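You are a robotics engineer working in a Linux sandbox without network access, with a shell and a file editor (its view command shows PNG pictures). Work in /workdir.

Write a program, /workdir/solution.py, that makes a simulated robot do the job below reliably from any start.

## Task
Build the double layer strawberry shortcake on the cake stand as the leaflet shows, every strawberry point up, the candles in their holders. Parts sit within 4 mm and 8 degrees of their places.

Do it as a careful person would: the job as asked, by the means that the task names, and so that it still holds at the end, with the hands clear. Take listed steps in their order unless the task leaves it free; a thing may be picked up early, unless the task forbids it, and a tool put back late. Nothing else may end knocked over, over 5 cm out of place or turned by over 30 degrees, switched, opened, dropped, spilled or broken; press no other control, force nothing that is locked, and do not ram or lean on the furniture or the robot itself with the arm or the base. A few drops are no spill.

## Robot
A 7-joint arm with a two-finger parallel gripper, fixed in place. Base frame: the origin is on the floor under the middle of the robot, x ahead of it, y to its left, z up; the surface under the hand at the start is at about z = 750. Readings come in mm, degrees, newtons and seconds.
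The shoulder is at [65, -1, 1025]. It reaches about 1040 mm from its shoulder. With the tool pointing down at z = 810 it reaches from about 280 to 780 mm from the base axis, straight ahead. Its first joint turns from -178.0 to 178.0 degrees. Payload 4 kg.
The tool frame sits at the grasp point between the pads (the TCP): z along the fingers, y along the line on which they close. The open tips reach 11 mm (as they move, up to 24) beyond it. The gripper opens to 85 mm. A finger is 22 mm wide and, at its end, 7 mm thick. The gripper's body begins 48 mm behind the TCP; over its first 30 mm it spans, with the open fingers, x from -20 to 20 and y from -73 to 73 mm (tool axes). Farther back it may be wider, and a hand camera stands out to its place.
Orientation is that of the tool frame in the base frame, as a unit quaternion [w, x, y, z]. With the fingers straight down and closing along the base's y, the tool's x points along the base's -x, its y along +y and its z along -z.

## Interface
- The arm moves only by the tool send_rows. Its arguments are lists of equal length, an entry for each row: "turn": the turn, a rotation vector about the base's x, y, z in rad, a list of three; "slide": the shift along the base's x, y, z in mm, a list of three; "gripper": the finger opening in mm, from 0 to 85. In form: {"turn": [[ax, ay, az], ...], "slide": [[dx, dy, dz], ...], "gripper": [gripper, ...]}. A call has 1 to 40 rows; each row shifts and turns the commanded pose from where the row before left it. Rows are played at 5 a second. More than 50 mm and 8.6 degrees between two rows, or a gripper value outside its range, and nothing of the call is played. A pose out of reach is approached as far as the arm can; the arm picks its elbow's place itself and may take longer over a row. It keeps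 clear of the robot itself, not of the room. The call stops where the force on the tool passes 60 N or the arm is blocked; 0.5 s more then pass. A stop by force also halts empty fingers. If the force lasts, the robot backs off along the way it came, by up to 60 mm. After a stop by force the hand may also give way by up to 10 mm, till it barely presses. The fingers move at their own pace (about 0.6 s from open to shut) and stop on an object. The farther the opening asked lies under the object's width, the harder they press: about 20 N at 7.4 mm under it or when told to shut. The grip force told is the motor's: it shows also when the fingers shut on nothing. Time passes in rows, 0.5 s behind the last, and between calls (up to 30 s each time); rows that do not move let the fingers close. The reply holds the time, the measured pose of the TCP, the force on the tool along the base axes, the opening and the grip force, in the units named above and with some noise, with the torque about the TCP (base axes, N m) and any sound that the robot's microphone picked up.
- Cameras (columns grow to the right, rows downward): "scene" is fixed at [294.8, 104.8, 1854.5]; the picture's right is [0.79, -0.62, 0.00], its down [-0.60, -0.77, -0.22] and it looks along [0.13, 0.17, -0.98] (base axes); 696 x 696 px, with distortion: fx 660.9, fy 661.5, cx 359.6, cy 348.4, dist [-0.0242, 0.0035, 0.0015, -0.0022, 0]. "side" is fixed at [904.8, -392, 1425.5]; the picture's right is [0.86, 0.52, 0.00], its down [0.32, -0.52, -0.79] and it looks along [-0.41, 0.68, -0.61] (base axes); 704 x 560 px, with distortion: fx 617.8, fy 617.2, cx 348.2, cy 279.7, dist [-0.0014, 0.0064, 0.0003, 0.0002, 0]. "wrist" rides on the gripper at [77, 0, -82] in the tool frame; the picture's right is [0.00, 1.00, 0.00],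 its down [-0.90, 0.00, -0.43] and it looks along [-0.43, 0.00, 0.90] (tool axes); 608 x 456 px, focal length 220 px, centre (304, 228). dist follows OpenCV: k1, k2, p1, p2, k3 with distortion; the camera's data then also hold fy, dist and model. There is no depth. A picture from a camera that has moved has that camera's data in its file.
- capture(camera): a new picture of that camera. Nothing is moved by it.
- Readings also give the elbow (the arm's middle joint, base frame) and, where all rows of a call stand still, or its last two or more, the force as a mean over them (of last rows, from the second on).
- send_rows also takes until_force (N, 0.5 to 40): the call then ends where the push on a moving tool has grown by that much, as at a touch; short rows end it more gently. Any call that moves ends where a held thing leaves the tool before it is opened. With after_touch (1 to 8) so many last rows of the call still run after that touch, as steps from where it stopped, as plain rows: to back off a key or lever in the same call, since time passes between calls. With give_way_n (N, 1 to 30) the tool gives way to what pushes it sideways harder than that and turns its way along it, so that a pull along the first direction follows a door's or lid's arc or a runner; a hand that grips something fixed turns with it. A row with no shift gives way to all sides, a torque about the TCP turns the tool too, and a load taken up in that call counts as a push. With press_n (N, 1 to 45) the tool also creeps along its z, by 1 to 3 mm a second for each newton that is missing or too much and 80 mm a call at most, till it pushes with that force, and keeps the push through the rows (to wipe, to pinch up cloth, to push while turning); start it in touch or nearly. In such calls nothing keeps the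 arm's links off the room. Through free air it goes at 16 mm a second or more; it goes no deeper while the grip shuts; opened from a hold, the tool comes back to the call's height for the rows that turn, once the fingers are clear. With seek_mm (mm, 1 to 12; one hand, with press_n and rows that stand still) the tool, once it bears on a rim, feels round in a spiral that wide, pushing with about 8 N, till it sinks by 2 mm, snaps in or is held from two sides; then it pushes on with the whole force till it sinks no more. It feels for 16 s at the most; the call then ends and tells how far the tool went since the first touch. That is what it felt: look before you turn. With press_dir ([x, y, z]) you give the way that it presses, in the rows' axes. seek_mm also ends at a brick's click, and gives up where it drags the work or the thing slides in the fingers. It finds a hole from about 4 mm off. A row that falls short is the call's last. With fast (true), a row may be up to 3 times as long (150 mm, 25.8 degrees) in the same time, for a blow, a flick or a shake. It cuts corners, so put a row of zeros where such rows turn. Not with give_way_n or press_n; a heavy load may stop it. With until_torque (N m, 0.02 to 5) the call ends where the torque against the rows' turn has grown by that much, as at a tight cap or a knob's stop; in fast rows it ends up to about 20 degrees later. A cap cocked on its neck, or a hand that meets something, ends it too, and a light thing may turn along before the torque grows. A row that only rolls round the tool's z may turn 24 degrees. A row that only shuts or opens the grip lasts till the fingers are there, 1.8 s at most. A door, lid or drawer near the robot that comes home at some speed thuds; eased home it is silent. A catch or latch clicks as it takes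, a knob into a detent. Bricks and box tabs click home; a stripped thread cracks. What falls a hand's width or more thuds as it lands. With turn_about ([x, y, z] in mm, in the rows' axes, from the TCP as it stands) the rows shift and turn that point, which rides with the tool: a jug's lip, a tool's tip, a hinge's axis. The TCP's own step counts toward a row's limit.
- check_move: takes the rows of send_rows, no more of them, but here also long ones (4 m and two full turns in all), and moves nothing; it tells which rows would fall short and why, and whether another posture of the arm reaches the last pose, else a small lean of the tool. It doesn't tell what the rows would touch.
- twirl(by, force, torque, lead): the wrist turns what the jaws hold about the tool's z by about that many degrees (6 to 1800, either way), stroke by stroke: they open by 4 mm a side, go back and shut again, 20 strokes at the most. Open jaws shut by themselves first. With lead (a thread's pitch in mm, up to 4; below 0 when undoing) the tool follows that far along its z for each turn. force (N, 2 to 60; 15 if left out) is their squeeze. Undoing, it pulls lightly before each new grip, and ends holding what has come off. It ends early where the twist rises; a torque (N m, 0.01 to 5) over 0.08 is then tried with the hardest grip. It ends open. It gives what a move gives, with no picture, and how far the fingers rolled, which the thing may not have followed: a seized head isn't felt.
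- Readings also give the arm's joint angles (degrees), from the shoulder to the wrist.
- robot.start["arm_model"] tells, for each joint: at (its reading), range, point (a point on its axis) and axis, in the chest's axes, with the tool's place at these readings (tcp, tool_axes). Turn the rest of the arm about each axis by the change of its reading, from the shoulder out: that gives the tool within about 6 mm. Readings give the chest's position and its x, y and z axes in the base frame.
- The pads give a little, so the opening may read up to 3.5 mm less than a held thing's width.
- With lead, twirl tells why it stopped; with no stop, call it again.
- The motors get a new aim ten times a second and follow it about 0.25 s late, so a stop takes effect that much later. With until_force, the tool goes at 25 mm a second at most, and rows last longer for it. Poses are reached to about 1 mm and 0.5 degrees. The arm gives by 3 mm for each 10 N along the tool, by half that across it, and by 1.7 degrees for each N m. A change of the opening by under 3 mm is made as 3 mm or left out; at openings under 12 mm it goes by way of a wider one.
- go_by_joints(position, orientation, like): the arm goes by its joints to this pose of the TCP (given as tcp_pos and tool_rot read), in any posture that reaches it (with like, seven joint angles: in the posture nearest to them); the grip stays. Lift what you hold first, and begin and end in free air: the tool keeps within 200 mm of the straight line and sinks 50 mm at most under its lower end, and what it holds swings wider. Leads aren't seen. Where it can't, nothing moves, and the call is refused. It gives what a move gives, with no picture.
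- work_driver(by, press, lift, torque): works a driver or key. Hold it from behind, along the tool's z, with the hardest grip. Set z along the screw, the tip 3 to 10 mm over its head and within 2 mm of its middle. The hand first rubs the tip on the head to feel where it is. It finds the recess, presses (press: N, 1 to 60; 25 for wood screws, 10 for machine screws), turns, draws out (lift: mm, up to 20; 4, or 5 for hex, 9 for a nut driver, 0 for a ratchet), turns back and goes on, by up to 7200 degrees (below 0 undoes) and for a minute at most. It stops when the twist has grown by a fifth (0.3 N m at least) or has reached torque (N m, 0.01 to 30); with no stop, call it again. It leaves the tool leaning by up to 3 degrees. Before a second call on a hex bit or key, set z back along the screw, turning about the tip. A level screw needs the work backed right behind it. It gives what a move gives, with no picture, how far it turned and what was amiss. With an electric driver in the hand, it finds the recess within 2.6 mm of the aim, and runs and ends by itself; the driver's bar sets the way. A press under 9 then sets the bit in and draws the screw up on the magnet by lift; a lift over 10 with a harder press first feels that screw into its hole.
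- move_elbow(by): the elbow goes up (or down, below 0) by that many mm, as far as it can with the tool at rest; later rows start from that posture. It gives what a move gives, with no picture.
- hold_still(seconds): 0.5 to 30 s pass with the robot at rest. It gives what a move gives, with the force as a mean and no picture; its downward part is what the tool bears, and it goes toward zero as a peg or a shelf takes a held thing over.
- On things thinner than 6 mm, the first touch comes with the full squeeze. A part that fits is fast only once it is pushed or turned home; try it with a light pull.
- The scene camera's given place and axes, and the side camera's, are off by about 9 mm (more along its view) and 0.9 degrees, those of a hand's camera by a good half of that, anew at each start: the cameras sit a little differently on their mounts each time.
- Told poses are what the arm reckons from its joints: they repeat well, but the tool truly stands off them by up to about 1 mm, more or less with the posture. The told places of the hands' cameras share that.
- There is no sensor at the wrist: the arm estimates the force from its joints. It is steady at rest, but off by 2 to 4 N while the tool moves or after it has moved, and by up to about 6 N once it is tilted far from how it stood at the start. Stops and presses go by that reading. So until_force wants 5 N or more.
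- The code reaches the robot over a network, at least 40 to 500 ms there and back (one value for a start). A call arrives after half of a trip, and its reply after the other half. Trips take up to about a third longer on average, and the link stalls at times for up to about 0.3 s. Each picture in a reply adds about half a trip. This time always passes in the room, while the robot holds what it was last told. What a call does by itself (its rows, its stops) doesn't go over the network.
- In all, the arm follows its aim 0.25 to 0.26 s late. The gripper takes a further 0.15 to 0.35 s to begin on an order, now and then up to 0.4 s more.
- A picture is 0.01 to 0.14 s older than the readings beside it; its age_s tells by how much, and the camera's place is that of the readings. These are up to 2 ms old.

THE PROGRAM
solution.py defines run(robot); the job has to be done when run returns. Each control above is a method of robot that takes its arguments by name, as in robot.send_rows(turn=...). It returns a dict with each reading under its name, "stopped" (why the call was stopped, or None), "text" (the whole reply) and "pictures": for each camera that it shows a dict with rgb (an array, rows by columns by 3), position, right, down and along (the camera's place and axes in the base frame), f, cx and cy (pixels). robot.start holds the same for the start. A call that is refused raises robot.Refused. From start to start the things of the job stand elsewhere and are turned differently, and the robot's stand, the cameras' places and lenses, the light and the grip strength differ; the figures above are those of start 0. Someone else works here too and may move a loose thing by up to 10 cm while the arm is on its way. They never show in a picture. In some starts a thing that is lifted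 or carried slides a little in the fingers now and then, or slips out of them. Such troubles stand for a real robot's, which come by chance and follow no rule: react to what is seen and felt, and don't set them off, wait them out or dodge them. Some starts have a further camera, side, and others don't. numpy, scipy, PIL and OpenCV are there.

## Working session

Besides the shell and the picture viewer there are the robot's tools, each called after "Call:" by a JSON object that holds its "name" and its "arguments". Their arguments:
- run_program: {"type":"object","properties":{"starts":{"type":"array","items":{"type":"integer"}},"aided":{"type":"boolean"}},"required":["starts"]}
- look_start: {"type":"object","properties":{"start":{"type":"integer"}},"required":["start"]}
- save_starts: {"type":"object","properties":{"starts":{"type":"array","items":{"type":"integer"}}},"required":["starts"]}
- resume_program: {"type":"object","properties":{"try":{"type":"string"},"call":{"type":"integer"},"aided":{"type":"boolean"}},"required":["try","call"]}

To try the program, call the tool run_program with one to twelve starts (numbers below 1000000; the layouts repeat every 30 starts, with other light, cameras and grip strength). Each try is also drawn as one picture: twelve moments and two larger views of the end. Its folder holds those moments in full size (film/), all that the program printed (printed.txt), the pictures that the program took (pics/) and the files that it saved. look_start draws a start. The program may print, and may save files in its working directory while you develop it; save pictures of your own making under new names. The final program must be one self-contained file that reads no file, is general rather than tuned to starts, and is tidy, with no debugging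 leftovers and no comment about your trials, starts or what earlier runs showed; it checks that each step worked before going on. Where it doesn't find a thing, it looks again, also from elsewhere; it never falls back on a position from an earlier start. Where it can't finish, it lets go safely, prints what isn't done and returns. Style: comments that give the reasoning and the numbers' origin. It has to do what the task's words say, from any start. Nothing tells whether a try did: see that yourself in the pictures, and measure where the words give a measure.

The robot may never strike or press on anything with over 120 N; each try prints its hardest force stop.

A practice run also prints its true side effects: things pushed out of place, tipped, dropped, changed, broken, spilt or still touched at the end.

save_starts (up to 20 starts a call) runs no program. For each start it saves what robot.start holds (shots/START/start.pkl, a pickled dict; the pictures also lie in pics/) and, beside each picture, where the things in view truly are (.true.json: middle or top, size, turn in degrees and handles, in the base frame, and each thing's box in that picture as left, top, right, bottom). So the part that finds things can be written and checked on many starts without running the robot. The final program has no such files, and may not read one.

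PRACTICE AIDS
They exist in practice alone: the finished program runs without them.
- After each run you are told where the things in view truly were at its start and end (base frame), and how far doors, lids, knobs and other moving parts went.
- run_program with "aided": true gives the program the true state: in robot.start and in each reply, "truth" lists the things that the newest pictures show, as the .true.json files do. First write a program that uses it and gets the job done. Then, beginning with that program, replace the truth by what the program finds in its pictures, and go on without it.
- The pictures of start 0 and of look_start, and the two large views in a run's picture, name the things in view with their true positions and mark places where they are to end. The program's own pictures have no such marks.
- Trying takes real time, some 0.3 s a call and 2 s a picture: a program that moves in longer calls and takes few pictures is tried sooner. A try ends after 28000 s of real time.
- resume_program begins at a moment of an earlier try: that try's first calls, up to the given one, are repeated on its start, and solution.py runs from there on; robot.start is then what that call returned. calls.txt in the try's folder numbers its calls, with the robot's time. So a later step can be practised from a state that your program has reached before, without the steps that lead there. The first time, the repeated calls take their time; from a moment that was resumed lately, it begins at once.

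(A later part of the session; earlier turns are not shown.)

```bash
cd /workdir && cat src/p4_hand.py src/p5_bench.py
```

```text
# ---------------------------------------------------------------------------------------------
# The arm
# ---------------------------------------------------------------------------------------------

CAMERA = np.array([77., 0., -82.])   # the hand camera, in the tool frame
TIP = 24.                            # nearly shut fingers reach so far beyond the TCP


class Trouble(Exception):
    """A step did not work."""


class Dropped(Trouble):
    """What was held has left the fingers."""


def pointing(azimuth, lean=0.):
    """Tool axes with the fingers down and the camera toward `azimuth`; `lean` swings the tips that way."""
    return spin(flat(azimuth - 90), lean) @ np.column_stack([flat(azimuth), flat(azimuth - 90), -UP])


def facing(azimuth, point, period=180.):
    """Of the azimuths that are a period apart, the one that points most nearly away from the robot."""
    return azimuth_of(point) + wrap(azimuth - azimuth_of(point), period)


def camera_at(point, azimuth, lean):
    """The tool pose that puts the hand camera at this point."""
    rot = pointing(azimuth, lean)
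    return Pose(point - rot @ CAMERA, rot)


def backed(pose, by):
    """The tool pose, drawn back along its fingers."""
    return shifted(pose, -by * pose.rot[:, 2])


def twist_of(pose):
    """How far the last joint is turned from facing outward. It ends at half a turn."""
    return wrap(azimuth_of(pose.rot[:, 1]) + 90 - azimuth_of(pose.pos))


def hand_points(opening):
    """Points on the outside of the hand, in the tool frame: the pads, the knuckles, the body with
    the wrist behind it, and the camera. The task gives the first three; the rest is generous."""
    half = opening / 2
    pads = [(x, side * y, z) for x in (-11, -4, 4, 11) for y in (half, half + 7) for z in (TIP, 12, 0, -12) for side in (1, -1)]
    knuckles = [(x, side * (half + y), z) for x in (-18, -6, 6, 18) for y, z in ((18, -16), (31, -30), (31, -48), (15, -48), (0, -48))
                for side in (1, -1)]
    body = [flat(a, 46) - depth * UP for a in range(0, 360, 20) for depth in range(78, 260, 20)]
    camera = [CAMERA + (x, y, z) for x in (-20, 0, 20) for y in (-30, -15, 0, 15, 30) for z in (-25, 10)]
    return np.vstack([pads, knuckles, body, camera])


def ease(rows):
    """The share of a move that is done after each row, starting and ending gently."""
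    return (1 - np.cos(np.linspace(0, np.pi, rows + 1)[1:])) / 2


def line(start, end, speed=170.):
    """A pose for each row of a straight move; at most 34 mm and 7.6 degrees a row, under the robot's limits."""
    turn = np.degrees(Rotation.from_matrix(end.rot @ start.rot.T).magnitude())
    seconds = max(np.linalg.norm(end.pos - start.pos) / speed, turn / 38) * np.pi / 2
    return [between(start, end, share) for share in ease(int(5 * seconds) + 1)]


class Hand:
    def __init__(self, robot):
        self.robot = robot
        self.readings = robot.start
        self.opening = 85.       # the order that goes with every row
        self.confirm = None      # while a thing is held: a function that tells whether it still is

    @property
    def pose(self):
        w, x, y, z = self.readings['tool_rot']
        return Pose(np.array(self.readings['tcp_pos'], float), Rotation.from_quat([x, y, z, w]).as_matrix())

    @property
    def width(self):
        return self.readings['width']

    @property
    def squeeze(self):
        return self.readings['grip_force']

    def holds(self):
        """Empty fingers read up to 0.2 N, or the motor's full force once they are shut."""
        return self.squeeze > .25 and self.width > 3

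    def wait(self, seconds):
        self.readings = self.robot.hold_still(seconds=seconds)

    def grip(self, opening, rows=2):
        self.opening = float(opening)
        still = [[0., 0., 0.]] * rows
        self.readings = self.robot.send_rows(turn=still, slide=still, gripper=[self.opening] * rows)

    def release(self, opening):
        self.confirm = None
        self.grip(opening, 3)

    def follow(self, poses, **options):
        """Plays the poses as rows. Returns False where a touch that was asked for ended them."""
        poses = list(poses) + [poses[-1]] * 2   # the arm follows a quarter of a second late
        end = poses[-1]
        while poses:
            steps = list(zip([self.pose] + poses, poses[:40]))
            self.readings = self.robot.send_rows(
                turn=[Rotation.from_matrix(b.rot @ a.rot.T).as_rotvec().tolist() for a, b in steps],
                slide=[(b.pos - a.pos).tolist() for a, b in steps], gripper=[self.opening] * len(steps), **options)
            done, stopped = len(steps), self.readings['stopped']
            if stopped and 'left the tool' in stopped:
                # A soft thing that settles in the grip sets this stop off too: then go on from the nearest row.
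                self.wait(.5)
                done = 1 + np.argmin([np.linalg.norm(b.pos - self.pose.pos) + 100 * np.linalg.norm(b.rot - self.pose.rot)
                                      for _, b in steps])
            elif stopped and options:
                return False
            elif stopped:
                raise Trouble(f'the arm was stopped ({stopped})')
            if self.confirm and (stopped or not self.holds()) and not self.confirm():
                self.confirm = None
                raise Dropped('what was held slipped out of the fingers')
            poses = poses[done:]
            if poses and (stopped or np.linalg.norm(poses[0].pos - self.pose.pos) > 48):
                poses[:1] = line(self.pose, poses[0])   # the arm first catches up with its rows
        if np.linalg.norm(self.pose.pos - end.pos) > 10:
            raise Trouble('a place is out of reach')
        return True

    def move(self, pose, speed=170., **options):
        return self.follow(line(self.pose, pose, speed), **options)

    def rise(self, by, speed=100.):
        self.move(shifted(self.pose, by * UP), speed)

    def settle(self, pose):
        """A move ends up to 1 mm off, but the reading is good to 0.1 mm, so the rest can be made up."""
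        for _ in range(3):
            if np.linalg.norm(self.pose.pos - pose.pos) < .3:
                break
            self.move(pose, 30.)

    def way_to(self, pose):
        """The rows of a straight move. A long turn goes by way of facing outward, as the last joint must."""
        start = self.pose
        if abs(twist_of(pose) - twist_of(start)) < 140:
            return line(start, pose)
        middle = (start.pos + pose.pos) / 2
        middle = Pose(middle, pointing(azimuth_of(middle) + (twist_of(start) + twist_of(pose)) / 2))
        return line(start, middle) + line(middle, pose)

    def swing(self, pose):
        """Goes by the joints, into the elbow-up posture from which the whole board is in reach."""
        x, y, z, w = Rotation.from_matrix(pose.rot).as_quat()
        self.readings = self.robot.go_by_joints(position=pose.pos.tolist(), orientation=[w, x, y, z],
                                                like=[float(azimuth_of(pose.pos)), 20, 0, 90, 0, 70, 0])


# ---------------------------------------------------------------------------------------------
# Where things are, and how the hand gets about between them
# ---------------------------------------------------------------------------------------------

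TABLE = 750.     # as the task gives it, roughly; only the first looks rest on it
LEAFLET = 165.   # its foot stands so far behind the middle of the stand, and it leans back by 30 degrees


class Bench:
    def __init__(self, robot):
        self.robot = robot
        self.hand = Hand(robot)
        self.mount = np.zeros(6)
        self.board = TABLE + 10
        self.stand = self.bottom = self.top = None   # poses, as last seen
        self.tins = []           # the middles of their upper faces; the first one is soon free to put things on
        self.heading = 0.        # the direction of the row in which the kit is laid out
        self.behind = np.zeros(3)   # across that row, toward the leaflet
        self.headway = 110.      # whatever is not known yet stays under this height above the board
        self.loose = {'berry': [], 'candle': []}     # feet of those that stand ready to be taken
        self.fixed = {'berry': [], 'candle': []}     # feet of those that stand in view on the cake
        self.dismissed = []      # spots that held nothing when looked at closely
        self.strength = None     # the gripper's full force

    # ----- getting about -----

    def floors(self):
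        """What things can rest on, as upright cylinders: the middle of the top, and the radius."""
        return ([(at(self.stand.pos, self.board + DISH_HEIGHT), STAND_RADIUS)] + [(tin, TIN_RADIUS) for tin in self.tins]
                + [(layer.pos, LAYER_RADIUS) for layer in (self.bottom, self.top)])

    def posts(self):
        """All that the hand could run into, in the same form."""
        posts = self.floors() + [(at(self.stand.pos, self.board + RIM_HEIGHT), STAND_RADIUS), (self.bottom.pos + 25 * UP, 38.)]
        posts += [(placed(self.bottom, peak + height * UP), radius) for peak in PEAKS for height, radius in ((12, 15.5), (PEAK_HEIGHT, 13))]
        posts += [(placed(self.top, ring + 5.6 * UP), 20.6) for ring in RINGS]
        posts += [(placed(self.top, holder + HOLDER_HEIGHT * UP), 7.7) for holder in HOLDERS]
        posts += [(foot + 30 * UP, BERRY_WIDTH / 2) for foot in self.loose['berry'] + self.fixed['berry']]
        posts += [(foot + 77 * UP, 5.) for foot in self.loose['candle'] + self.fixed['candle']]
        if self.behind.any():   # the leaflet, as a flight of steps that are nearly straight
            posts += [(self.stand.pos + (LEAFLET + .57 * height + 3000) * self.behind + (height + 30) * UP, 3000.)
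                      for height in range(0, 270, 30)]
        return posts

    def headroom(self, poses, points, margin, blankets=()):
        """For each tool pose, how far the points are above all that lies under them or within `margin` beside them."""
        tops, radii = map(np.array, zip(*self.posts(), *blankets))
        rooms = []
        for pose in poses:
            world = placed(pose, points)
            under = np.linalg.norm(world[:, None, :2] - tops[:, :2], axis=2) < radii + margin
            rooms.append(np.min(world[:, 2] - np.where(under, tops[:, 2], self.board).max(axis=1)))
        return np.array(rooms)

    def travel(self, pose, opening=None, load=np.zeros((0, 3))):
        """Goes to the pose, or to as far above it as is clear by 12 mm. `load` are points of what is
        held, in the tool frame. The way stays low, so that a thing that slips out does not fall far."""
        hand = self.hand
        opening = opening or hand.opening
        way = [hand.pose] + hand.way_to(pose)
        blankets = [(self.stand.pos + self.headway * UP, 2000.), (self.bottom.pos + PEAK_HEIGHT * UP, LAYER_RADIUS),
                    (self.top.pos + HOLDER_HEIGHT * UP, LAYER_RADIUS)]
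        rooms = self.headroom(way, np.vstack([hand_points(opening), hand_points(hand.opening), load]), 15., blankets)
        spots = np.array([row.pos for row in way])
        clear = spots[:, 2] - rooms + 12
        # It climbs at 45 degrees and is up 25 mm early, since the arm cuts corners.
        gone = np.append(0, np.cumsum(np.linalg.norm(np.diff(spots[:, :2], axis=0), axis=1)))
        heights = np.max(clear - np.maximum(abs(gone[:, None] - gone) - 25, 0), axis=1)
        way = [Pose(at(row.pos, max(row.pos[2], height)), row.rot) for row, height in zip(way, heights)]
        if way[0].pos[2] > hand.pose.pos[2] + 3:
            way[:1] = line(hand.pose, way[0], 120.)
        hand.opening = opening
        hand.follow(way)

    # ----- looking -----

    def look(self):
        return View(self.robot.capture(camera='wrist')['pictures']['wrist'], self.mount)

    def look_down(self, point, height=205., lean=10.):
        """From 205 mm up a layer fills the part of the picture that the open fingers leave free."""
        self.travel(camera_at(point + height * UP, azimuth_of(point), lean), 85.)
        return self.look()

    def lookouts(self):
        """Views from high above that together cover the board and all sides of the cake."""
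        for along, behind in ((0, -110), (-250, -70), (250, -70), (-170, 100), (170, 100), (0, -220)):
            yield self.look_down(self.stand.pos + flat(self.heading, along) + behind * self.behind, 350., 14.)

    def stand_guesses(self):
        """Rough places of the stand: by the fixed cameras, and where the arm hides it, by the hand's."""
        def discs(view):
            return [centre for contrast, centre in
                    find_discs(view, (-1, 0, 1), self.board + RIM_HEIGHT, STAND_RADIUS, np.zeros(3), 900) if contrast > .3]

        for picture in self.robot.start['pictures'].values():
            yield from discs(View(picture))[:1]
        for turn in (0, 45, -45, 90, -90):
            azimuth = azimuth_of(self.robot.start['tcp_pos']) + turn
            self.hand.swing(camera_at(flat(azimuth, 560) + (TABLE + 450) * UP, azimuth, 15))
            yield from discs(self.look())[:1]

    def overview(self):
        """Finds the stand and the two layers, roughly, from high above. Returns the picture."""
        for guess in self.stand_guesses():
            # From a little nearer than the stand, the berries in front of it are clear of the fingers.
            azimuth = azimuth_of(guess)
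            self.hand.swing(camera_at(at(guess - flat(azimuth, 70), TABLE + 440), azimuth, 15))
            self.hand.wait(.5)
            view = self.look()
            for _, stand in find_discs(view, (-1, 0, 1), guess[2], STAND_RADIUS, guess, 150)[:1]:
                discs = find_discs(view, (0, 0, 1), self.board + TIN_HEIGHT + LAYER_THICKNESS, LAYER_RADIUS, guess, 450)
                layers = [centre for _, centre in discs if apart(centre, stand) > 200][:2]
                if len(layers) == 2:
                    # Only the top layer has yellow holders near its middle.
                    around = np.array([[7 * UP + flat(a, r) for a in range(0, 360, 5)] for r in range(15, 45, 3)])
                    top, bottom = sorted(layers, key=lambda centre: sample(pinkness(view), view.project(centre + around)).min())
                    self.stand, self.bottom, self.top = standing(at(stand, self.board)), standing(bottom), standing(top)
                    return view
        raise Trouble('the stand and the two layers were not found')

    def calibrate_camera(self, overview):
        """The told camera pose is off by several mm, more than a ring or a holder forgives. The
        berries beside each layer serve as targets. Returns the pictures."""
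        spots = [overview.on_level(patch.mean(axis=0), self.board + 13) for patch in blobs(red_mask(overview), 50)]
        # Those printed on the leaflet seem to lie far behind the stand.
        spots = [spot for spot in spots
                 if apart(spot, self.stand.pos) < 500 and apart(spot, np.zeros(2)) < apart(self.stand.pos, np.zeros(2)) + 100]
        if not spots:
            raise Trouble('no berries were found')
        views = [overview]
        for layer, poses in ((self.bottom, ((0, 28), (-80, -12), (80, 20))), (self.top, ((80, -12), (0, 0), (-80, 20)))) * 2:
            group = np.mean(sorted(spots, key=lambda spot: apart(spot, layer.pos))[:7], axis=0)
            for twist, lean in poses:
                azimuth = azimuth_of(group) + twist
                self.travel(camera_at(group - 235 * pointing(azimuth, lean - 14)[:, 2], azimuth, lean))
                views.append(self.look())
            found = len(views) > 6 and calibrate(views, self.board)
            if found:
                self.mount, self.board, self.loose['berry'] = found
                for view in views:
                    view.camera = varied(view.told, self.mount)
                return views
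        raise Trouble('the hand camera could not be calibrated')

    def find_stand(self):
        for height in (240., 240., 330.):
            view = self.look_down(at(self.stand.pos, self.board + RIM_HEIGHT), height)
            for _, centre in find_discs(view, (-1, 0, 1), self.board + RIM_HEIGHT, STAND_RADIUS, self.stand.pos, 150)[:1]:
                moved = apart(centre, self.stand.pos)
                self.stand, share = fit([view], STAND, standing(at(centre, self.board)), (0, 1), (10, 4, 2))
                if share > .6 and moved < 30:
                    return
        raise Trouble('the stand was not found')

    def find_layer(self, shape, guess, period, levels):
        """The pose of a layer that lies level near the guess, at one of the given heights. Where it
        is not right there, looks round for it."""
        for height in (205., 205., 300., 205.):
            # At the edge of its reach the arm has to lean outward.
            view = self.look_down(guess.pos, height, 18. if apart(guess.pos, np.zeros(2)) > 720 else 10.)
            for z in sorted(levels, key=lambda z: abs(z - guess.pos[2])):
                pose, share = fit_layer(view, shape, Pose(at(guess.pos, z), guess.rot), period)
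                if share > .4 and abs(pose.pos[2] - z) < 6 and apart(pose.pos, guess.pos) < 30:
                    return fit([view], shape, Pose(at(pose.pos, z), pose.rot), (0, 1, 5), (2,))[0]
            for _, centre in find_discs(view, (0, 0, 1), guess.pos[2], LAYER_RADIUS, guess.pos, 130)[:1]:
                guess = Pose(centre, guess.rot)
        raise Trouble('a sponge layer was not found lying level')

    def survey(self):
        views = self.calibrate_camera(self.overview())
        on_tin = self.board + TIN_HEIGHT + LAYER_THICKNESS
        self.top = self.find_layer(TOP, standing(at(self.top.pos, on_tin)), 120, [on_tin])
        self.find_stand()
        self.bottom = self.find_layer(BOTTOM, standing(at(self.bottom.pos, on_tin)), 45, [on_tin])
        self.tins = [layer.pos - LAYER_THICKNESS * UP for layer in (self.bottom, self.top)]
        self.heading = azimuth_of(self.top.pos - self.bottom.pos)
        self.behind = flat(facing(self.heading + 90, self.stand.pos))
        self.find_candles(views)
        if len(self.loose['candle']) < len(HOLDERS):
            self.find_candles(self.lookouts())
        if len(self.loose['candle']) >= len(HOLDERS):
            self.headway = 30.   # now only a berry can turn up where none was
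        # The berries beside the bottom layer go first: that frees the way to its tin.
        self.loose['berry'].sort(key=lambda spot: -apart(spot, self.top.pos))
        self.hand.grip(0, 4)
        self.strength = self.hand.squeeze

    # ----- things that are not where they should be -----

    def unknown(self, view, kind):
        """The patches of this kind's colour that no known thing accounts for."""
        known = covered(view, kind.shape, self.loose[kind.name] + self.fixed[kind.name])
        return blobs(kind.mask(view) & ~known, 25)

    def on_bench(self, spot):
        return apart(spot, self.stand.pos) < 550 and (spot - self.stand.pos) @ self.behind < LEAFLET

    def find_candles(self, views):
        """Notes the candles that stand in their sockets."""
        foot = self.board + CANDLE_FOOT
        for view in views:
            for patch in self.unknown(view, CANDLES):
                # The middle of what shows of such a candle is 41 mm above its foot.
                candle, share = fit([view], CANDLE_TOP, standing(at(view.on_level(patch.mean(axis=0), foot + 41), foot)), (0, 1), (4, 2))
                if share > .7 and self.on_bench(candle.pos) and all(apart(candle.pos, other) > 20 for other in self.loose['candle']):
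                    self.loose['candle'].append(candle.pos)
            if len(self.loose['candle']) >= len(HOLDERS):
                return

    def sightings(self, view, kind):
        """Where the unknown things of this kind lie that the picture shows."""
        spots = []
        for patch in self.unknown(view, kind):
            pixel = patch.mean(axis=0)
            hits = [view.on_level(pixel, top[2] + kind.radius) for top, _ in self.floors()]
            hits = [hit for hit, (top, radius) in zip(hits, self.floors()) if apart(hit, top) < radius]
            spot = max(hits + [view.on_level(pixel, self.board + kind.radius)], key=lambda hit: hit[2])
            x, y, depth = (spot - view.camera.pos) @ view.camera.rot
            area = len(patch) * (depth / view.focal[0]) ** 2 * depth / np.linalg.norm([x, y, depth])
            if area > kind.area and self.on_bench(spot) and sum(apart(spot, other) < 25 for other in self.dismissed) < 2:
                spots.append(spot)
        return spots

    def inspect(self, kind, spot):
        """The pose of a thing that may lie any way, from views on three sides of it, or None."""
        for turn in (0, 60):
            azimuth = azimuth_of(spot) + turn
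            views, patches = [], []
            for ahead, aside in ((-25, 110), (65, 0), (-25, -110)):
                self.travel(camera_at(spot + flat(azimuth, ahead) + flat(azimuth + 90, aside) + 160 * UP, azimuth, 5), 60.)
                view = self.look()
                misses = [(apart(view.on_level(patch.mean(axis=0), spot[2]), spot), patch) for patch in self.unknown(view, kind)]
                near = [patch for miss, patch in misses if miss < 60]
                if near:
                    views.append(view)
                    patches.append(max(near, key=len))
            if len(views) > 1:
                pose, share = kind.fit(views, patches)
                if share > .5:
                    return pose
        self.dismissed.append(spot)
        return None

    def find_stray(self, kind):
        """Looks for a thing that fell or was moved: from here first, then from all round. Returns its pose, or None."""
        for view in itertools.chain([self.look()], self.lookouts()):
            for spot in self.sightings(view, kind):
                pose = self.inspect(kind, spot)
                if pose is not None:
                    return pose
        return None
```

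```bash
cd /workdir && cat src/p6_job.py
```

```text
# ---------------------------------------------------------------------------------------------
# The job
# ---------------------------------------------------------------------------------------------

BERRY_GRIP = 31.     # the TCP above a berry's base: the tips end under its widest part, and just above a ring
CANDLE_GRIP = 56.    # the TCP above a candle's foot
FRICTION_RADIUS = 80.
HANG = 48.           # so steeply the top layer hangs when its weight is right under the pinched holder


def rolled(layer, azimuth, radius, angle):
    """A layer that is tipped up toward `azimuth`, about a line `radius` behind the middle of its underside."""
    return turned(layer, spin(flat(azimuth - 90), angle), layer.pos - flat(azimuth, radius) - LAYER_THICKNESS * UP)


def misfit(layer, goal, places):
    """How far the worst of the berries' places is off because the layer is. It counts toward their 4 mm."""
    return max(apart(placed(layer, place), placed(goal, place)) for place in places)


def plan_nudges(layer, goal, knobs):
    """One or two pushes, as (knob, shift of the layer's middle), that bring the layer to the goal.
    A flat thing that is pushed slowly moves along the force, and turns by lever times shift over
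    the square of its friction radius."""
    wanted = np.append((goal.pos - layer.pos)[:2], FRICTION_RADIUS * np.radians(wrap(yaw_of(goal) - yaw_of(layer))))
    plans = []
    for chosen in itertools.chain(itertools.combinations(knobs, 1), itertools.combinations(knobs, 2)):
        effect = np.hstack([[[1, 0], [0, 1], np.cross(UP, layer.rot @ knob)[:2] / FRICTION_RADIUS] for knob in chosen])
        pushes = np.linalg.lstsq(effect, wanted, rcond=None)[0]
        # What is left over, plus the errors that the pushes bring in: 0.5 mm each and a tenth of their length.
        error = np.linalg.norm(effect @ pushes - wanted) + .5 * len(chosen) + .1 * np.linalg.norm(pushes)
        plans.append((error, [(knob, at(push, 0)) for knob, push in zip(chosen, pushes.reshape(-1, 2))]))
    return min(plans, key=lambda plan: plan[0])[1]


def righting_lean(in_hand):
    """The lean of the tool at which a held thing is upright."""
    return np.degrees(np.arctan2(in_hand.rot[0, 2], -in_hand.rot[2, 2]))


def holding(in_hand, foot, rot):
    """The tool pose with these axes that puts a held thing's foot at `foot`."""
    return Pose(foot - rot @ in_hand.pos, rot)


class Job(Bench):

    # ----- the layers -----

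    def goal_of(self, layer, z, period):
        """The leaflet shows the cake square to the row in which the kit is laid out. A layer looks the
        same after each `period`, so it is turned as little as can be."""
        return standing(at(self.stand.pos, z), yaw_of(layer) + wrap(self.heading - yaw_of(layer), period))

    def nudge(self, layer, knob, push, width, height):
        """Pushes a peak or a holder with the inside of one open finger; a pinch would squash the layer
        out of true. The tips are `height` above the layer. Returns where the layer should then lie."""
        hand = self.hand
        spot, along = placed(layer, knob), push / np.linalg.norm(push)
        astride = Pose(spot + (TIP + height) * UP, pointing(facing(azimuth_of(push) + 90, spot)))
        self.travel(shifted(astride, 30 * UP), width + 12)
        hand.move(astride, 60.)
        turn = np.degrees(np.cross(spot - layer.pos, push)[2] / FRICTION_RADIUS ** 2)
        layer = standing(layer.pos + push, yaw_of(layer) + turn)
        # Finger, arm and cream give by 2.4 mm together before the layer starts to slide.
        touch = shifted(astride, ((hand.width - width) / 2 + 2.4) * along)
        hand.follow(line(astride, touch, 15.) + line(touch, shifted(touch, placed(layer, knob) - spot), 8.))
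        hand.move(shifted(hand.pose, -3 * along), 30.)
        hand.rise(25)
        return layer

    def centre(self, shape, layer, period, places, knobs, width, height):
        """Nudges a layer that lies on the stand, or on the cake, into its place. Returns its pose."""
        for slack in (1.2, 1.2, 1.4, 1.6, 1.8, 2., 2.4, 2.8, 3.2, 3.6):
            goal = self.goal_of(layer, layer.pos[2], period)
            if misfit(layer, goal, places) < slack:
                return layer
            for knob, push in plan_nudges(layer, goal, knobs):
                layer = self.nudge(layer, knob, push, width, height)
            layer = self.find_layer(shape, layer, period, [layer.pos[2]])
        raise Trouble('a layer could not be centred')

    def draw_bottom(self, goal):
        """The layer is too wide for the fingers and too soft to be held out by its edge. So one cream
        peak is pinched and raised just over the stand's rim, and the layer is drawn along by it."""
        hand, start = self.hand, self.bottom
        turn = wrap(yaw_of(goal) - yaw_of(start))
        lead = azimuth_of(goal.pos - start.pos)
        azimuth = min((yaw_of(start) + azimuth_of(peak) for peak in PEAKS), key=lambda a: abs(wrap(a + turn / 2 - lead)))
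        peak = start.pos + flat(azimuth, 80)
        grasp = Pose(peak + (TIP + 2.3) * UP, pointing(facing(azimuth, peak)))
        self.travel(shifted(grasp, 50 * UP), 40.)
        seen, share = fit([self.look()], BOTTOM, start, (0, 1, 5), (4, 2))
        if share < .25 or apart(seen.pos, start.pos) > 3:
            return
        hand.move(grasp, 60.)
        # The peak gives slowly. Steps of 3 mm end at 6 to 9 N, which holds it and leaves no mark.
        for opening in (25, 22, 19):
            hand.grip(opening, 8)
        hand.confirm = hand.holds
        in_hand = chain(inverse(grasp), start)
        end = chain(goal, inverse(in_hand))
        raised = max(grasp.pos[2], end.pos[2]) + 8
        with contextlib.suppress(Dropped):
            hand.move(Pose(at(grasp.pos, raised), grasp.rot), 20.)
            # Drawn faster than about 25 mm/s, the layer takes the loose tin along.
            hand.move(Pose(at(end.pos, raised), end.rot), 22.)
            hand.move(shifted(end, UP), 20.)
        left = chain(hand.pose, in_hand)
        self.bottom = standing(at(left.pos, goal.pos[2]), yaw_of(left))
        hand.release(40)
        hand.rise(45)

    def place_bottom(self):
        levels = [self.board + height + LAYER_THICKNESS for height in (DISH_HEIGHT, TIN_HEIGHT)]
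        for _ in range(4):
            self.draw_bottom(self.goal_of(self.bottom, levels[0], 45))
            self.bottom = self.find_layer(BOTTOM, self.bottom, 45, levels[apart(self.bottom.pos, self.stand.pos) > 25:])
            if apart(self.bottom.pos, self.stand.pos) < 25:
                self.bottom = self.centre(BOTTOM, self.bottom, 45, GAPS, PEAKS, 26.5, 8.)
                return
        raise Trouble('the bottom layer could not be drawn onto the stand')

    def pinch_holder(self, azimuth, firmer):
        """The holders are all that the top layer can be taken by. A pinch of 5.5 to 7.5 N carries its
        4.7 N and leaves no dent; the openings that give it were measured with grippers of 18 to 33 N."""
        hand = self.hand
        own = azimuth - yaw_of(self.top)
        # Leaning by 11 degrees keeps the far layer in reach; the lower corners of the tips stay 2 mm above it.
        rot = pointing(own, 11)
        grasp = Pose(flat(own, 28.5) + 4.1 * UP - TIP * rot[:, 2], rot)
        self.travel(shifted(chain(self.top, grasp), 25 * UP), 26.)
        seen, share = fit([self.look()], TOP, self.top, (0, 1, 5), (4, 2))
        if share < .3 or apart(seen.pos, self.top.pos) > 3:
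            return None
        self.top = seen
        hand.move(chain(seen, grasp), 50.)
        hand.settle(chain(seen, grasp))
        for less in (0, .3, .6, .9):
            hand.grip(np.interp(self.strength, (20, 28), (10.4, 11.8)) - firmer - less, 1)
            forces = []
            for _ in range(3):   # the sponge takes two seconds to settle, and the reading is noisy
                hand.wait(.5)
                forces.append(hand.squeeze)
            if np.mean(forces[1:]) > 5.2:
                hand.confirm = hand.holds
                return grasp
            hand.release(26)
            hand.wait(1.5)
        raise Trouble('the top layer could not be gripped')

    def carry_top(self, goal, firmer):
        """One holder cannot hold the layer level. So it is rolled up over the edge of its tin till it
        hangs, carried that way, and rolled down again from the two farthest peaks."""
        hand = self.hand
        azimuth = facing(yaw_of(self.top) + azimuth_of(HOLDERS[0]), self.top.pos, 120)
        grasp = self.pinch_holder(azimuth, firmer)
        if grasp is None:
            return
        start = self.top
        edge = TIN_RADIUS + (start.pos - self.tins[1]) @ flat(azimuth) if start.pos[2] > self.tins[1][2] + 20 else LAYER_RADIUS
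        with contextlib.suppress(Dropped):
            # It rises off the edge in the last third of the roll, when it nearly hangs.
            hand.follow([chain(shifted(rolled(start, azimuth, edge, HANG * s), (min(1, 4 * s) + 10 * max(0, 3 * s - 2) ** 2) * UP), grasp)
                         for s in ease(30)])
            azimuth += wrap(yaw_of(goal) - yaw_of(start))
            over = chain(rolled(goal, azimuth, 83., HANG), grasp)
            hand.move(Pose(at(hand.pose.pos, over.pos[2] + 35), hand.pose.rot), 60.)
            hand.move(shifted(over, 35 * UP), 70.)
            hand.move(shifted(over, 5 * UP), 30.)
            hand.follow([chain(shifted(rolled(goal, azimuth, 83., HANG * (1 - s)), (5 - 4.5 * s) * UP), grasp) for s in ease(30)])
        left = chain(hand.pose, inverse(grasp))
        self.top = standing(at(left.pos, goal.pos[2] if apart(left.pos, goal.pos) < 70 else start.pos[2]), yaw_of(left))
        hand.release(26)
        hand.wait(1.5)
        hand.move(backed(hand.pose, 30), 60.)

    def place_top(self):
        on_cake = self.bottom.pos[2] + PEAK_HEIGHT + LAYER_THICKNESS
        levels = [on_cake, self.tins[1][2] + LAYER_THICKNESS, self.board + LAYER_THICKNESS]
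        self.top = self.find_layer(TOP, self.top, 120, levels)
        for attempt in range(4):
            self.carry_top(self.goal_of(self.top, on_cake, 120), .2 * attempt)
            self.top = self.find_layer(TOP, self.top, 120, levels)
            if self.top.pos[2] == on_cake:
                self.fixed['berry'] = []   # the lower ones are out of view now
                self.top = self.centre(TOP, self.top, 120, RINGS, HOLDERS, 15.4, 6.)
                return
        raise Trouble('the top layer could not be carried onto the cake')

    # ----- taking up berries and candles -----

    def clearest(self, poses, opening, approach):
        """The first of the tool poses at which the hand is clear of everything, there and `approach` mm
        back along the fingers; else the nearest to that. None if even that is far from clear."""
        poses = [pose for pose in poses if abs(twist_of(pose)) < 150]
        rooms = []
        for pose in poses:
            rooms.append(self.headroom([pose, backed(pose, approach)], hand_points(opening), 1.5).min())
            if rooms[-1] > .5:
                return pose
        return poses[np.argmax(rooms)] if rooms and max(rooms) > -3 else None

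    def shows_held(self, shape, in_hand):
        expected = chain(self.hand.pose, in_hand)
        seen, share = fit([self.look()], shape, expected, (0, 1, 2), (10, 5, 2))
        return share > .45 and np.linalg.norm(seen.pos - expected.pos) < 9

    def take_berry(self, berry, grasp):
        """Returns the berry's pose in the tool frame. The fingers are told to shut only 0.8 mm under its
        width. That gives about 1 N, ten times its weight; told more, they now and then jerk and dent it."""
        hand = self.hand
        width = np.ptp(placed(berry, BERRY[0].cloud) @ grasp.rot[:, 1])
        hand.move(grasp, 90.)
        hand.settle(grasp)
        for less in (.8, .9, 1.2, 1.6):
            hand.grip(width - less, 5)
            if hand.squeeze > .45:
                in_hand = chain(inverse(hand.pose), berry)
                hand.confirm = lambda: self.shows_held(BERRY, in_hand)
                return in_hand
            hand.grip(width + 10)
        hand.move(backed(grasp, 60))
        raise Dropped('there was no berry between the fingers')

    def take_candle(self, candle, grasp):
        """Returns the candle's pose in the tool frame. Wax takes the full grip."""
        hand = self.hand
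        hand.move(grasp, 70.)
        hand.settle(grasp)
        hand.grip(0, 5)
        if not hand.holds():
            hand.release(26)
            hand.move(backed(grasp, 60))
            raise Dropped('there was no candle between the fingers')
        hand.confirm = hand.holds
        return chain(inverse(hand.pose), candle)

    def put_on_tin(self, shape, in_hand):
        """Sets the held thing down on the free tin: upright if it is a berry and leaning the hand can
        right it, else lying so that it can be taken the right way round. The tin's height leaves
        room for a hand that leans by 80 degrees, and a berry rights itself from 20."""
        hand, tin = self.hand, self.tins[0]
        lean = righting_lean(in_hand)
        rights = shape is BERRY and -45 < lean < 150
        rot = pointing(azimuth_of(tin), np.clip(lean, -25, 80)) if rights else pointing(azimuth_of(tin) + 90)
        load = placed(in_hand, shape[0].cloud)
        pose = Pose(tin + 150 * UP - rot @ load.mean(axis=0), rot)
        pose = shifted(pose, (1 - self.headroom([pose], np.vstack([hand_points(hand.width), load]), 0.)[0]) * UP)
        self.travel(shifted(pose, 25 * UP), load=load)
        hand.move(pose, 30.)
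        hand.release(hand.width + 12)
        hand.move(backed(pose, 45), 60.)
        self.look_down(tin)

    # ----- the berries -----

    def berry_grasp(self, berry, azimuth, leans):
        """The fingers take the berry 14 mm above its base, by the azimuth nearest to the given one that has room."""
        rots = [pointing(azimuth + turn + back, lean) for turn in sorted(range(-90, 90, 15), key=abs) for back in (0, 180) for lean in leans]
        return self.clearest([Pose(placed(berry, 14 * UP) - (BERRY_GRIP - 14) * rot[:, 2], rot) for rot in rots], 40., 25.)

    def recover_berry(self):
        """Finds a berry that fell or was moved and makes it the next to be taken, standing it up if need be."""
        for _ in range(6):
            berry = self.find_stray(BERRIES)
            if berry is None:
                return
            if tilt_of(berry) < 12:
                foot = placed(berry, 13 * UP) - 13 * UP
                if self.berry_grasp(standing(foot), azimuth_of(foot), (0,)) is not None:
                    self.loose['berry'].insert(0, foot)
                    return
            # With the camera on the side of the point, leaning the hand outward turns the point up.
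            grasp = self.berry_grasp(berry, azimuth_of(berry.rot[:, 2]), (-20, 0, 25) if tilt_of(berry) > 60 else (0, 25, -20))
            if grasp is None:
                raise Trouble('a fallen berry lies where the fingers have no room')
            try:
                self.travel(backed(grasp, 50), 40.)
                self.hand.move(backed(grasp, 30))
                in_hand = self.take_berry(berry, grasp)
                self.hand.move(backed(grasp, 25), 60.)
                self.put_on_tin(BERRY, in_hand)
            except Dropped:
                self.look_down(self.hand.pose.pos, 120.)

    def pick_berry(self, twist):
        """Takes the next standing berry. Returns its pose in the tool frame."""
        loose = self.loose['berry']
        if not loose:
            self.recover_berry()
        if not loose:
            raise Trouble('no loose berry was found')
        berry = standing(loose.pop(0))
        grasp = self.berry_grasp(berry, azimuth_of(berry.pos) + twist, (0,))
        if grasp is None:
            raise Dropped('the berry cannot be taken from above')
        self.travel(shifted(grasp, 60 * UP), 40.)
        seen, share = fit([self.look()], BERRY, berry, (0, 1))
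        if share < .55 or apart(seen.pos, berry.pos) > 4:
            raise Dropped('the berry is no longer where it was')
        in_hand = self.take_berry(seen, shifted(grasp, seen.pos - berry.pos))
        self.hand.rise(25)
        return in_hand

    def place_berry(self, layer, shape, place):
        """Returns where the berry then stands, and how far that is from its place."""
        hand = self.hand
        goal = placed(layer, place)
        # Between peaks and next to holders, the fingers have room on the line through the cake's middle.
        rot = pointing(facing(azimuth_of(goal - layer.pos) + 90, goal))
        in_hand = self.pick_berry(twist_of(Pose(goal, rot)))
        self.travel(holding(in_hand, goal + 40 * UP, rot), load=placed(in_hand, BERRY[0].cloud))
        # Berry and layer are measured in one picture, so that the arm's and the camera's errors cancel.
        view, expected = self.look(), chain(hand.pose, in_hand)
        berry, share = fit([view], BERRY, expected, (0, 1), (10, 5, 2))
        if apart(berry.pos, expected.pos) > 1.3:   # it slid, and its size in the picture has to tell how far down
            berry, share = fit([view], BERRY, berry, (0, 1, 2), (4, 2, 2))
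        if share < .45 or np.linalg.norm(berry.pos - expected.pos) > 12:
            hand.confirm = None
            raise Dropped('the berry is not in the fingers')
        goal = placed(fit([view], shape, layer, (0, 1, 5), (3, 2))[0], place)
        down = shifted(hand.pose, goal - berry.pos)
        hand.move(shifted(down, 9 * UP), 50.)
        hand.settle(shifted(down, 9 * UP))
        hand.move(shifted(down, .5 * UP), 30.)
        hand.release(37)
        hand.rise(45)
        view = self.look()
        berry, share = fit([view], BERRY, standing(goal), (0, 1))
        if share < .55:
            raise Dropped('the berry does not stand in its place')
        return berry.pos, apart(berry.pos, placed(fit([view], shape, layer, (0, 1, 5), (3, 2))[0], place))

    def fill(self, layer, shape, place, slack):
        """A berry that stands too far off is taken up and set down again; the slack grows with each try."""
        for _ in range(10):
            try:
                foot, error = self.place_berry(layer, shape, place)
            except Dropped:
                self.recover_berry()
                continue
            if error < slack:
                self.fixed['berry'].append(foot)
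                return
            self.loose['berry'].insert(0, foot)
            slack = min(slack + .4, 3.)
        raise Trouble('a berry could not be placed')

    def check_berries(self, layer, shape, places):
        """Looks at all places at once. Returns the layer's pose and those that hold no standing berry."""
        view = self.look_down(layer.pos, 230., 8.)
        layer, _ = fit([view], shape, layer, (0, 1, 5), (4, 2))
        self.fixed['berry'], empty = [], []
        for place in places:
            berry, share = fit([view], BERRY, standing(placed(layer, place)), (0, 1), (4, 2))
            if share > .55 and apart(berry.pos, placed(layer, place)) < 3:
                self.fixed['berry'].append(berry.pos)
            else:
                empty.append(place)
        return layer, empty

    def lay_berries(self, layer, shape, places, slack):
        empty = places
        for _ in range(4):
            for place in empty:
                self.fill(layer, shape, place, slack)
            layer, empty = self.check_berries(layer, shape, places)
            if not empty:
                return
            for _ in empty:
                self.recover_berry()
        raise Trouble('not all berries stayed in their places')

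    def lay_lower_berries(self):
        self.lay_berries(self.bottom, BOTTOM, GAPS, 1.8)

    def lay_upper_berries(self):
        # A berry that is more than about 1 mm off rests on its ring, and leans.
        self.lay_berries(self.top, TOP, RINGS, 1.2)

    # ----- the candles -----

    def pick_lying_candle(self, candle):
        """Takes it across, as deep as there is room, with the camera on the side of the wick where the
        last joint allows. Returns its pose in the tool frame."""
        azimuth = azimuth_of(candle.rot[:, 2])
        rots = [pointing(azimuth + back, lean) for back in (0, 180) for lean in (0, -20, 20)]
        grasp = self.clearest([Pose(placed(candle, station * UP) - (TIP - depth) * rot[:, 2], rot) for rot in rots
                               for station in (52, 58, 46, 40) for depth in (8, 5, 3)], 18., 25.)
        if grasp is None:
            raise Trouble('a fallen candle lies where the fingers have no room')
        self.travel(backed(grasp, 50), 18.)
        self.hand.move(backed(grasp, 30))
        in_hand = self.take_candle(candle, grasp)
        self.hand.move(backed(grasp, 25), 60.)
        return in_hand

    def pick_candle(self, lost):
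        """Takes the next candle; one that was lost goes first. Returns its pose in the tool frame."""
        loose = self.loose['candle']
        for _ in range(4 * (lost or not loose)):
            candle = self.find_stray(CANDLES)
            if candle is None:
                break
            if min(tilt_of(candle), 180 - tilt_of(candle)) < 15:   # it is back in a socket, or in a holder
                middle = placed(candle, 34 * UP)
                on_cake = apart(middle, self.top.pos) < LAYER_RADIUS
                loose.insert(0, at(middle, self.top.pos[2] + HOLDER_HEIGHT - SOCKET_DEPTH if on_cake else self.board + CANDLE_FOOT))
                break
            in_hand = self.pick_lying_candle(candle)
            if -25 < righting_lean(in_hand) < 115:
                return in_hand
            self.put_on_tin(CANDLE, in_hand)
        if not loose:
            raise Trouble('no loose candle was found')
        candle = standing(loose.pop(0))
        # Turned as it will be over the cake, the hand errs alike at both ends of the way.
        rots = [pointing(azimuth_of(self.top.pos) + turn) for turn in (0, 30, -30, 60, -60)]
        grasp = self.clearest([Pose(candle.pos + CANDLE_GRIP * UP, rot) for rot in rots], 22., 25.)
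        if grasp is None:
            raise Trouble('a candle stands where the fingers have no room')
        self.travel(shifted(grasp, 55 * UP), 22.)
        seen, share = fit([self.look()], CANDLE_TOP, candle, (0, 1), (10, 4, 2))
        if share < .55:
            raise Dropped('the candle is no longer where it was')
        in_hand = self.take_candle(seen, shifted(grasp, seen.pos - candle.pos))
        self.hand.rise(30, 50.)
        return in_hand

    def feel_candle(self, in_hand):
        """A picture cannot tell a candle that slid down from one that swung. Touching the tin with its
        foot gives the height, and then the picture gives the rest. Returns its pose in the tool frame."""
        hand, tin = self.hand, self.tins[0]
        rot = pointing(azimuth_of(tin), righting_lean(in_hand))
        self.travel(holding(in_hand, tin + 15 * UP, rot), load=placed(in_hand, CANDLE[0].cloud))
        if hand.move(holding(in_hand, tin - 12 * UP, rot), 8., until_force=6):
            raise Trouble('the held candle did not touch the tin')
        candle = chain(hand.pose, in_hand)
        in_hand = chain(inverse(hand.pose), Pose(at(candle.pos, tin[2]), candle.rot))
        hand.rise(20)
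        view = self.look()
        candle, _ = fit([view], CANDLE_END, chain(hand.pose, in_hand), (0, 1), (14, 6, 2))
        candle, _ = fit([view], CANDLE, candle, (0, 1, 3, 4), (14, 6, 2))
        return chain(inverse(hand.pose), candle)

    def insert_candle(self, in_hand, holder):
        hand = self.hand
        for _ in range(4):
            seat = placed(self.top, holder + (HOLDER_HEIGHT - SOCKET_DEPTH) * UP)
            rots = [pointing(azimuth_of(self.top.pos) + turn, righting_lean(in_hand)) for turn in (0, 25, -25, 50, -50)]
            home = self.clearest([holding(in_hand, seat, rot) for rot in rots], 18., 0.)
            if home is None:
                raise Trouble('there is no room for the hand at a holder')
            self.travel(shifted(home, 28 * UP), load=placed(in_hand, CANDLE[0].cloud))
            view, expected = self.look(), chain(hand.pose, in_hand)
            candle, share = fit([view], CANDLE_END, expected, (0, 1), (12, 5, 2))
            if share > .45 and apart(candle.pos, expected.pos) < 1.5:
                top, share = fit([view], TOP, self.top, (0, 1, 5), (3, 2))
                home = shifted(hand.pose, placed(top, holder + (HOLDER_HEIGHT - SOCKET_DEPTH) * UP) - candle.pos)
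                hand.move(shifted(home, (SOCKET_DEPTH + 3) * UP), 50.)
                hand.settle(shifted(home, (SOCKET_DEPTH + 3) * UP))
                hand.move(home, 12., until_force=7)
                if hand.pose.pos[2] < home.pos[2] + 2:
                    hand.release(18)
                    hand.move(backed(hand.pose, 55), 80.)
                    return seat
                hand.rise(20)
            in_hand = self.feel_candle(in_hand)
        raise Trouble('a candle would not go into its holder')

    def seated(self, view, foot):
        candle, share = fit([view], CANDLE_TOP, standing(foot), (0, 1), (4, 2))
        return share > .5 and apart(candle.pos, foot) < 2.5

    def place_candle(self, holder):
        for attempt in range(6):
            try:
                foot = self.insert_candle(self.pick_candle(lost=attempt > 0), holder)
            except Dropped:
                continue
            if self.seated(self.look(), foot):
                self.fixed['candle'].append(foot)
                return
        raise Trouble('a candle could not be placed')

    def place_candles(self):
        # The farthest holder first: then the hand and its camera have the others to themselves.
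        for holder in sorted(HOLDERS, key=lambda holder: -apart(placed(self.top, holder), np.zeros(2))):
            self.place_candle(holder)

    def check_cake(self):
        """Whatever the last steps may have knocked is put right."""
        self.top, empty = self.check_berries(self.top, TOP, RINGS)
        if empty:
            for _ in empty:
                self.recover_berry()
            for place in empty:
                self.fill(self.top, TOP, place, 1.6)
        view = self.look_down(self.top.pos + 70 * self.behind, 230., 0.)
        if not all(self.seated(view, foot) for foot in self.fixed['candle']):
            raise Trouble('a candle does not stand in its holder')

    # ----- all of it -----

    def let_go(self):
        """Sets down what is still held where it is, and takes the hand away."""
        hand = self.hand
        hand.confirm = None
        if hand.holds():
            hand.move(Pose(at(hand.pose.pos, self.board + TIP), hand.pose.rot), 15., until_force=5)
            hand.release(min(hand.width + 12, 85))
        hand.move(Pose(at(hand.pose.pos, max(hand.pose.pos[2], self.board + 280)), hand.pose.rot))


def run(robot):
    job = Job(robot)
    steps = [('finding the parts', job.survey), ('the bottom layer', job.place_bottom),
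             ('the eight lower berries', job.lay_lower_berries), ('the top layer', job.place_top),
             ('the six upper berries', job.lay_upper_berries), ('the candles', job.place_candles),
             ('the last check', job.check_cake)]
    for k, (_, step) in enumerate(steps):
        try:
            step()
        except (Trouble, robot.Refused) as trouble:
            print(f'Stopped, as {trouble}. Not done:', ', '.join(name for name, _ in steps[k:]))
            break
    else:
        print('The cake is built.')
    try:
        job.let_go()
    except (Trouble, robot.Refused) as trouble:
        print(f'The hand could not be taken away, as {trouble}.')
```

```bash
cd /workdir && cat dev/wrap.py dev/e1.py dev/e3.py; ls runs | tail -40; ls src
```

```text
# ---- development wrapper ----
import pickle, sys, traceback
np.set_printoptions(precision=1,suppress=True,linewidth=200)
def LOG(*a): open('log.txt','a').write(' '.join(str(x) for x in a)+'\n')
def caller():
    f=sys._getframe(2)
    while f and (f.f_code.co_name in ('look','look_down','follow','move','travel','rise','settle','grip','release','wait','w','<listcomp>','swing','lookouts','<lambda>','<genexpr>','wrapped') ): f=f.f_back
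    return f.f_code.co_name
class Proxy:
    def __init__(s,robot): s.r=robot; s.start=robot.start; s.Refused=robot.Refused; s.n=0; s.state=robot.start; s.truth=robot.start.get('truth',[]); s.calls=0
    def capture(s,camera):
        r=s.r.capture(camera=camera); s.n+=1; s.calls+=1; pic=dict(r['pictures'][camera]); pic['rgb']=None; tag=caller(); s.truth=r.get('truth',[])
        pickle.dump(dict(pic=pic,truth=s.truth,mount=JOB.mount,board=JOB.board,state={k:v for k,v in s.state.items() if k not in('pictures','truth','arm_model')},png=cv2.imencode('.png',r['pictures'][camera]['rgb'])[1]),open(f'{s.n:03d}_{tag}.pkl','wb'))
        LOG(f"#{s.n} c{s.calls} t{s.state['time']:.0f} {tag}",s.state['tcp_pos'],f"w{s.state['width']}/{s.state['grip_force']}",'F',s.state['force'])
        return r
    def __getattr__(s,n):
        def call(**k):
            s.calls+=1; r=getattr(s.r,n)(**k)
            if 'tcp_pos' in r: s.state=r
            if r.get('stopped'): LOG('  STOP',caller(),r['stopped'][:60],r['tcp_pos'],r['width'],r['grip_force'])
            elif n=='hold_still' or n=='send_rows' and not np.any(k['slide']): LOG('  grip',caller(),round(k.get('gripper',[-1])[0],1),f"-> {r['width']}/{r['grip_force']}",'Fz',r['force'][2])
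            return r
        return call
_fit=fit; DEPTH=[0]
def fit(views,shape,pose,free,*a,**k):
    p,s=_fit(views,shape,pose,free,*a,**k); who=sys._getframe(1).f_code.co_name
    name={id(v):n for n,v in globals().items() if n in('STAND','BOTTOM','TOP','BERRY','CANDLE','CANDLE_END','CANDLE_TOP')}.get(id(shape),'TOP' if len(shape)>9 else 'BOTTOM')
    if who not in ('calibrate','fit_layer') and not who.startswith('<'):
        key={'STAND':'stand','BOTTOM':'bottom','TOP':'top','BERRY':'straw'}.get(name,'?'); c=p.pos+p.rot[:,2]*{'STAND':15,'BOTTOM':-3.5,'TOP':-12,'BERRY':15}.get(name,0)
        T=[t for t in PROXY.truth if key in t['name']]; o=''
        if T:
            t=min(T,key=lambda t:np.linalg.norm(c-t['centre'])); o=f"| vs truth {c-t['centre']} tilt {t['tilt']}"+(f" yaw {t['yaw']}" if key in('top','bottom') else '')
        LOG(f'    fit {who} {name}',p.pos,'moved',p.pos-pose.pos,f'yaw {yaw_of(p):.1f} tilt {tilt_of(p):.1f} share {s:.2f}',o)
    return p,s
_init=Job.__init__
def init(self,robot):
    global JOB; JOB=self; _init(self,robot)
Job.__init__=init
def traced(name):
    f=getattr(Job,name)
    def wrapped(self,*a,**k):
        if name in SAVE: pickle.dump({k:(tuple(v) if isinstance(v,Pose) else v) for k,v in vars(self).items() if k not in('robot','hand')}|{'opening':self.hand.opening},open(f'state_{PROXY.calls:03d}_{name}.pk','wb'))
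        LOG('>',name,f"c{PROXY.calls} t{PROXY.state['time']:.0f}",*((a[0].rot@a[1],a[2]) if name=='nudge' else ()))
        try: r=f(self,*a,**k)
        except Trouble as e: LOG('  RAISE',name,repr(e)); raise
        if name in('nudge','inspect','feel_candle') and r is not None: LOG('  =',name,r.pos,f'yaw {yaw_of(r):.1f} axis',r.rot[:,2]*100,[(t['centre'],t['yaw'],t['tilt']) for t in PROXY.truth if np.linalg.norm(t['centre']-r.pos)<25])
        if name=='place_berry': LOG('  = error',round(r[1],2))
        if name=='survey': LOG('  mount',self.mount,'board',round(self.board,1),'strength',self.strength,len(self.loose['berry']),np.array(self.loose['candle']).tolist())
        return r
    setattr(Job,name,wrapped)
SAVE=('place_bottom','place_top','place_candle','fill')
for n in SAVE+('survey','place_berry','recover_berry','nudge','inspect','put_on_tin','feel_candle','pick_lying_candle','insert_candle','check_berries','pinch_holder','check_cake'):
    if hasattr(Job,n): traced(n)
def restore(job,path):
    d=pickle.load(open(path,'rb')); job.hand.opening=d.pop('opening')
    for k,v in d.items(): setattr(job,k,Pose(*v) if isinstance(v,tuple) else v)
_run=run
def run(robot):
    global PROXY; PROXY=Proxy(robot)
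    try: (globals().get('experiment') or _run)(PROXY)
    except Exception: LOG(traceback.format_exc()); raise
def experiment(robot):
    job=Job(robot); restore(job,'/workdir/runs/042_start3/state_022_place_bottom.pk')
    job.hand.opening=85.
    job.bottom=standing([542,367,824.5],2.6)
    job.bottom=job.find_layer(BOTTOM,job.bottom,45,[824.5])
    h=job.heading; s=job.stand
    for dx,dy,dh in ((0,0,0),(4,3,6),(0,0,0),(-3,5,-2),(0,0,0)):
        LOG('TARGET',dx,dy,dh)
        job.stand=shifted(s,np.array([dx,dy,0.])); job.heading=h+dh
        job.bottom=job.centre(BOTTOM,job.bottom,45,GAPS,PEAKS,26.5,8.)
        LOG('MISFIT',misfit(job.bottom,nearest_goal(job.bottom,job.stand.pos,job.heading,45),GAPS))
def experiment(robot):
    R=robot.r; hand=Hand(R); rng=np.random.default_rng(1)
    B=[np.array(t['centre'],float) for t in robot.start['truth'] if 'straw' in t['name']]
    B.sort(key=azimuth_of,reverse=True)
    hand.swing(Pose(at(B[0],960),pointing(azimuth_of(B[0]))))
    still=[[0.,0.,0.]]; out={}
    def rows(g,slide=None):
        hand.opening=float(g[-1]); hand.readings=R.send_rows(turn=still*len(g),slide=slide or still*len(g),gripper=[float(x) for x in g]); return hand.readings
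    def bad(r,o): return bool(r['stopped']) or r['grip_force']>6 or r['width']<min(o-1.2,25.7) or r['width']>29.1
    hand.opening=40.; good=list(range(7)); spare=list(range(7,len(B))); n=0; seen=set()
    while n<N and good:
        for k in list(good):
            b=B[k]; rot=pointing(azimuth_of(b)+rng.choice([-10,0,10]))
            if apart(hand.pose.pos,b)>250: hand.move(Pose(at(hand.pose.pos,920),hand.pose.rot)); hand.move(Pose(at(b,920),rot))
            if k not in seen:
                for _ in range(2):
                    hand.move(Pose(b+70*UP,rot)); b=B[k]=min([np.array(t['centre'],float) for t in R.capture(camera='wrist')['truth'] if 'straw' in t['name']],key=lambda c:apart(c,b))
                    if apart(hand.pose.pos,b)<3: break
                seen.add(k)
            top=Pose(b+50*UP,rot); G=Pose(b+16*UP,rot)
            hand.follow(line(hand.pose,top)+line(top,G,90.))
            o1=ORD[n%len(ORD)]; n+=1; s=''
            for stage,o in enumerate((o1,o1-.5)):
                t0=hand.readings['time']; r=rows([o]); s+=f" | {o:.1f} {r['time']-t0:.1f}:{r['width']}/{r['grip_force']}"; ev=bad(r,o)
                r=rows([o]); s+=f" {r['width']}/{r['grip_force']}"; ev|=bad(r,o)
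                out.setdefault((o1,stage),[]).append(ev)
                if ev: s+=' EVENT'; rows([o]*3); rows([40]); break
                rows([(33,40)[stage]])
            LOG(f'b{k}',s)
            hand.move(top)
            if ev:
                good.remove(k)
                if len(good)<4 and spare: good=spare; spare=[]; break
    hand.rise(80)
    LOG({a:(sum(v),len(v)) for a,v in out.items()})
N=56; ORD=[27.2,27.5,27.35]
025_start13
025_start5
026_start13
027_start11
027_start13
028_start11
029_start11
030_start11
031_start11
032_start11
032_start4
032_start7
033_start11
033_start7
034_start11
035_start2
036_start13
036_start2
036_start5
036_start6
037_start3
038_start11
038_start3
038_start5
039_start3
040_start13
040_start3
040_start5
041_start3
042_start3
043_start3
044_start3
045_start3
046_start3
047_start3
048_start3
049_start3
050_start3
051_start13
051_start3
a1.py
p1_geometry.py
p2_kit.py
p3_vision.py
p4_hand.py
p5_bench.py
p6_job.py
```

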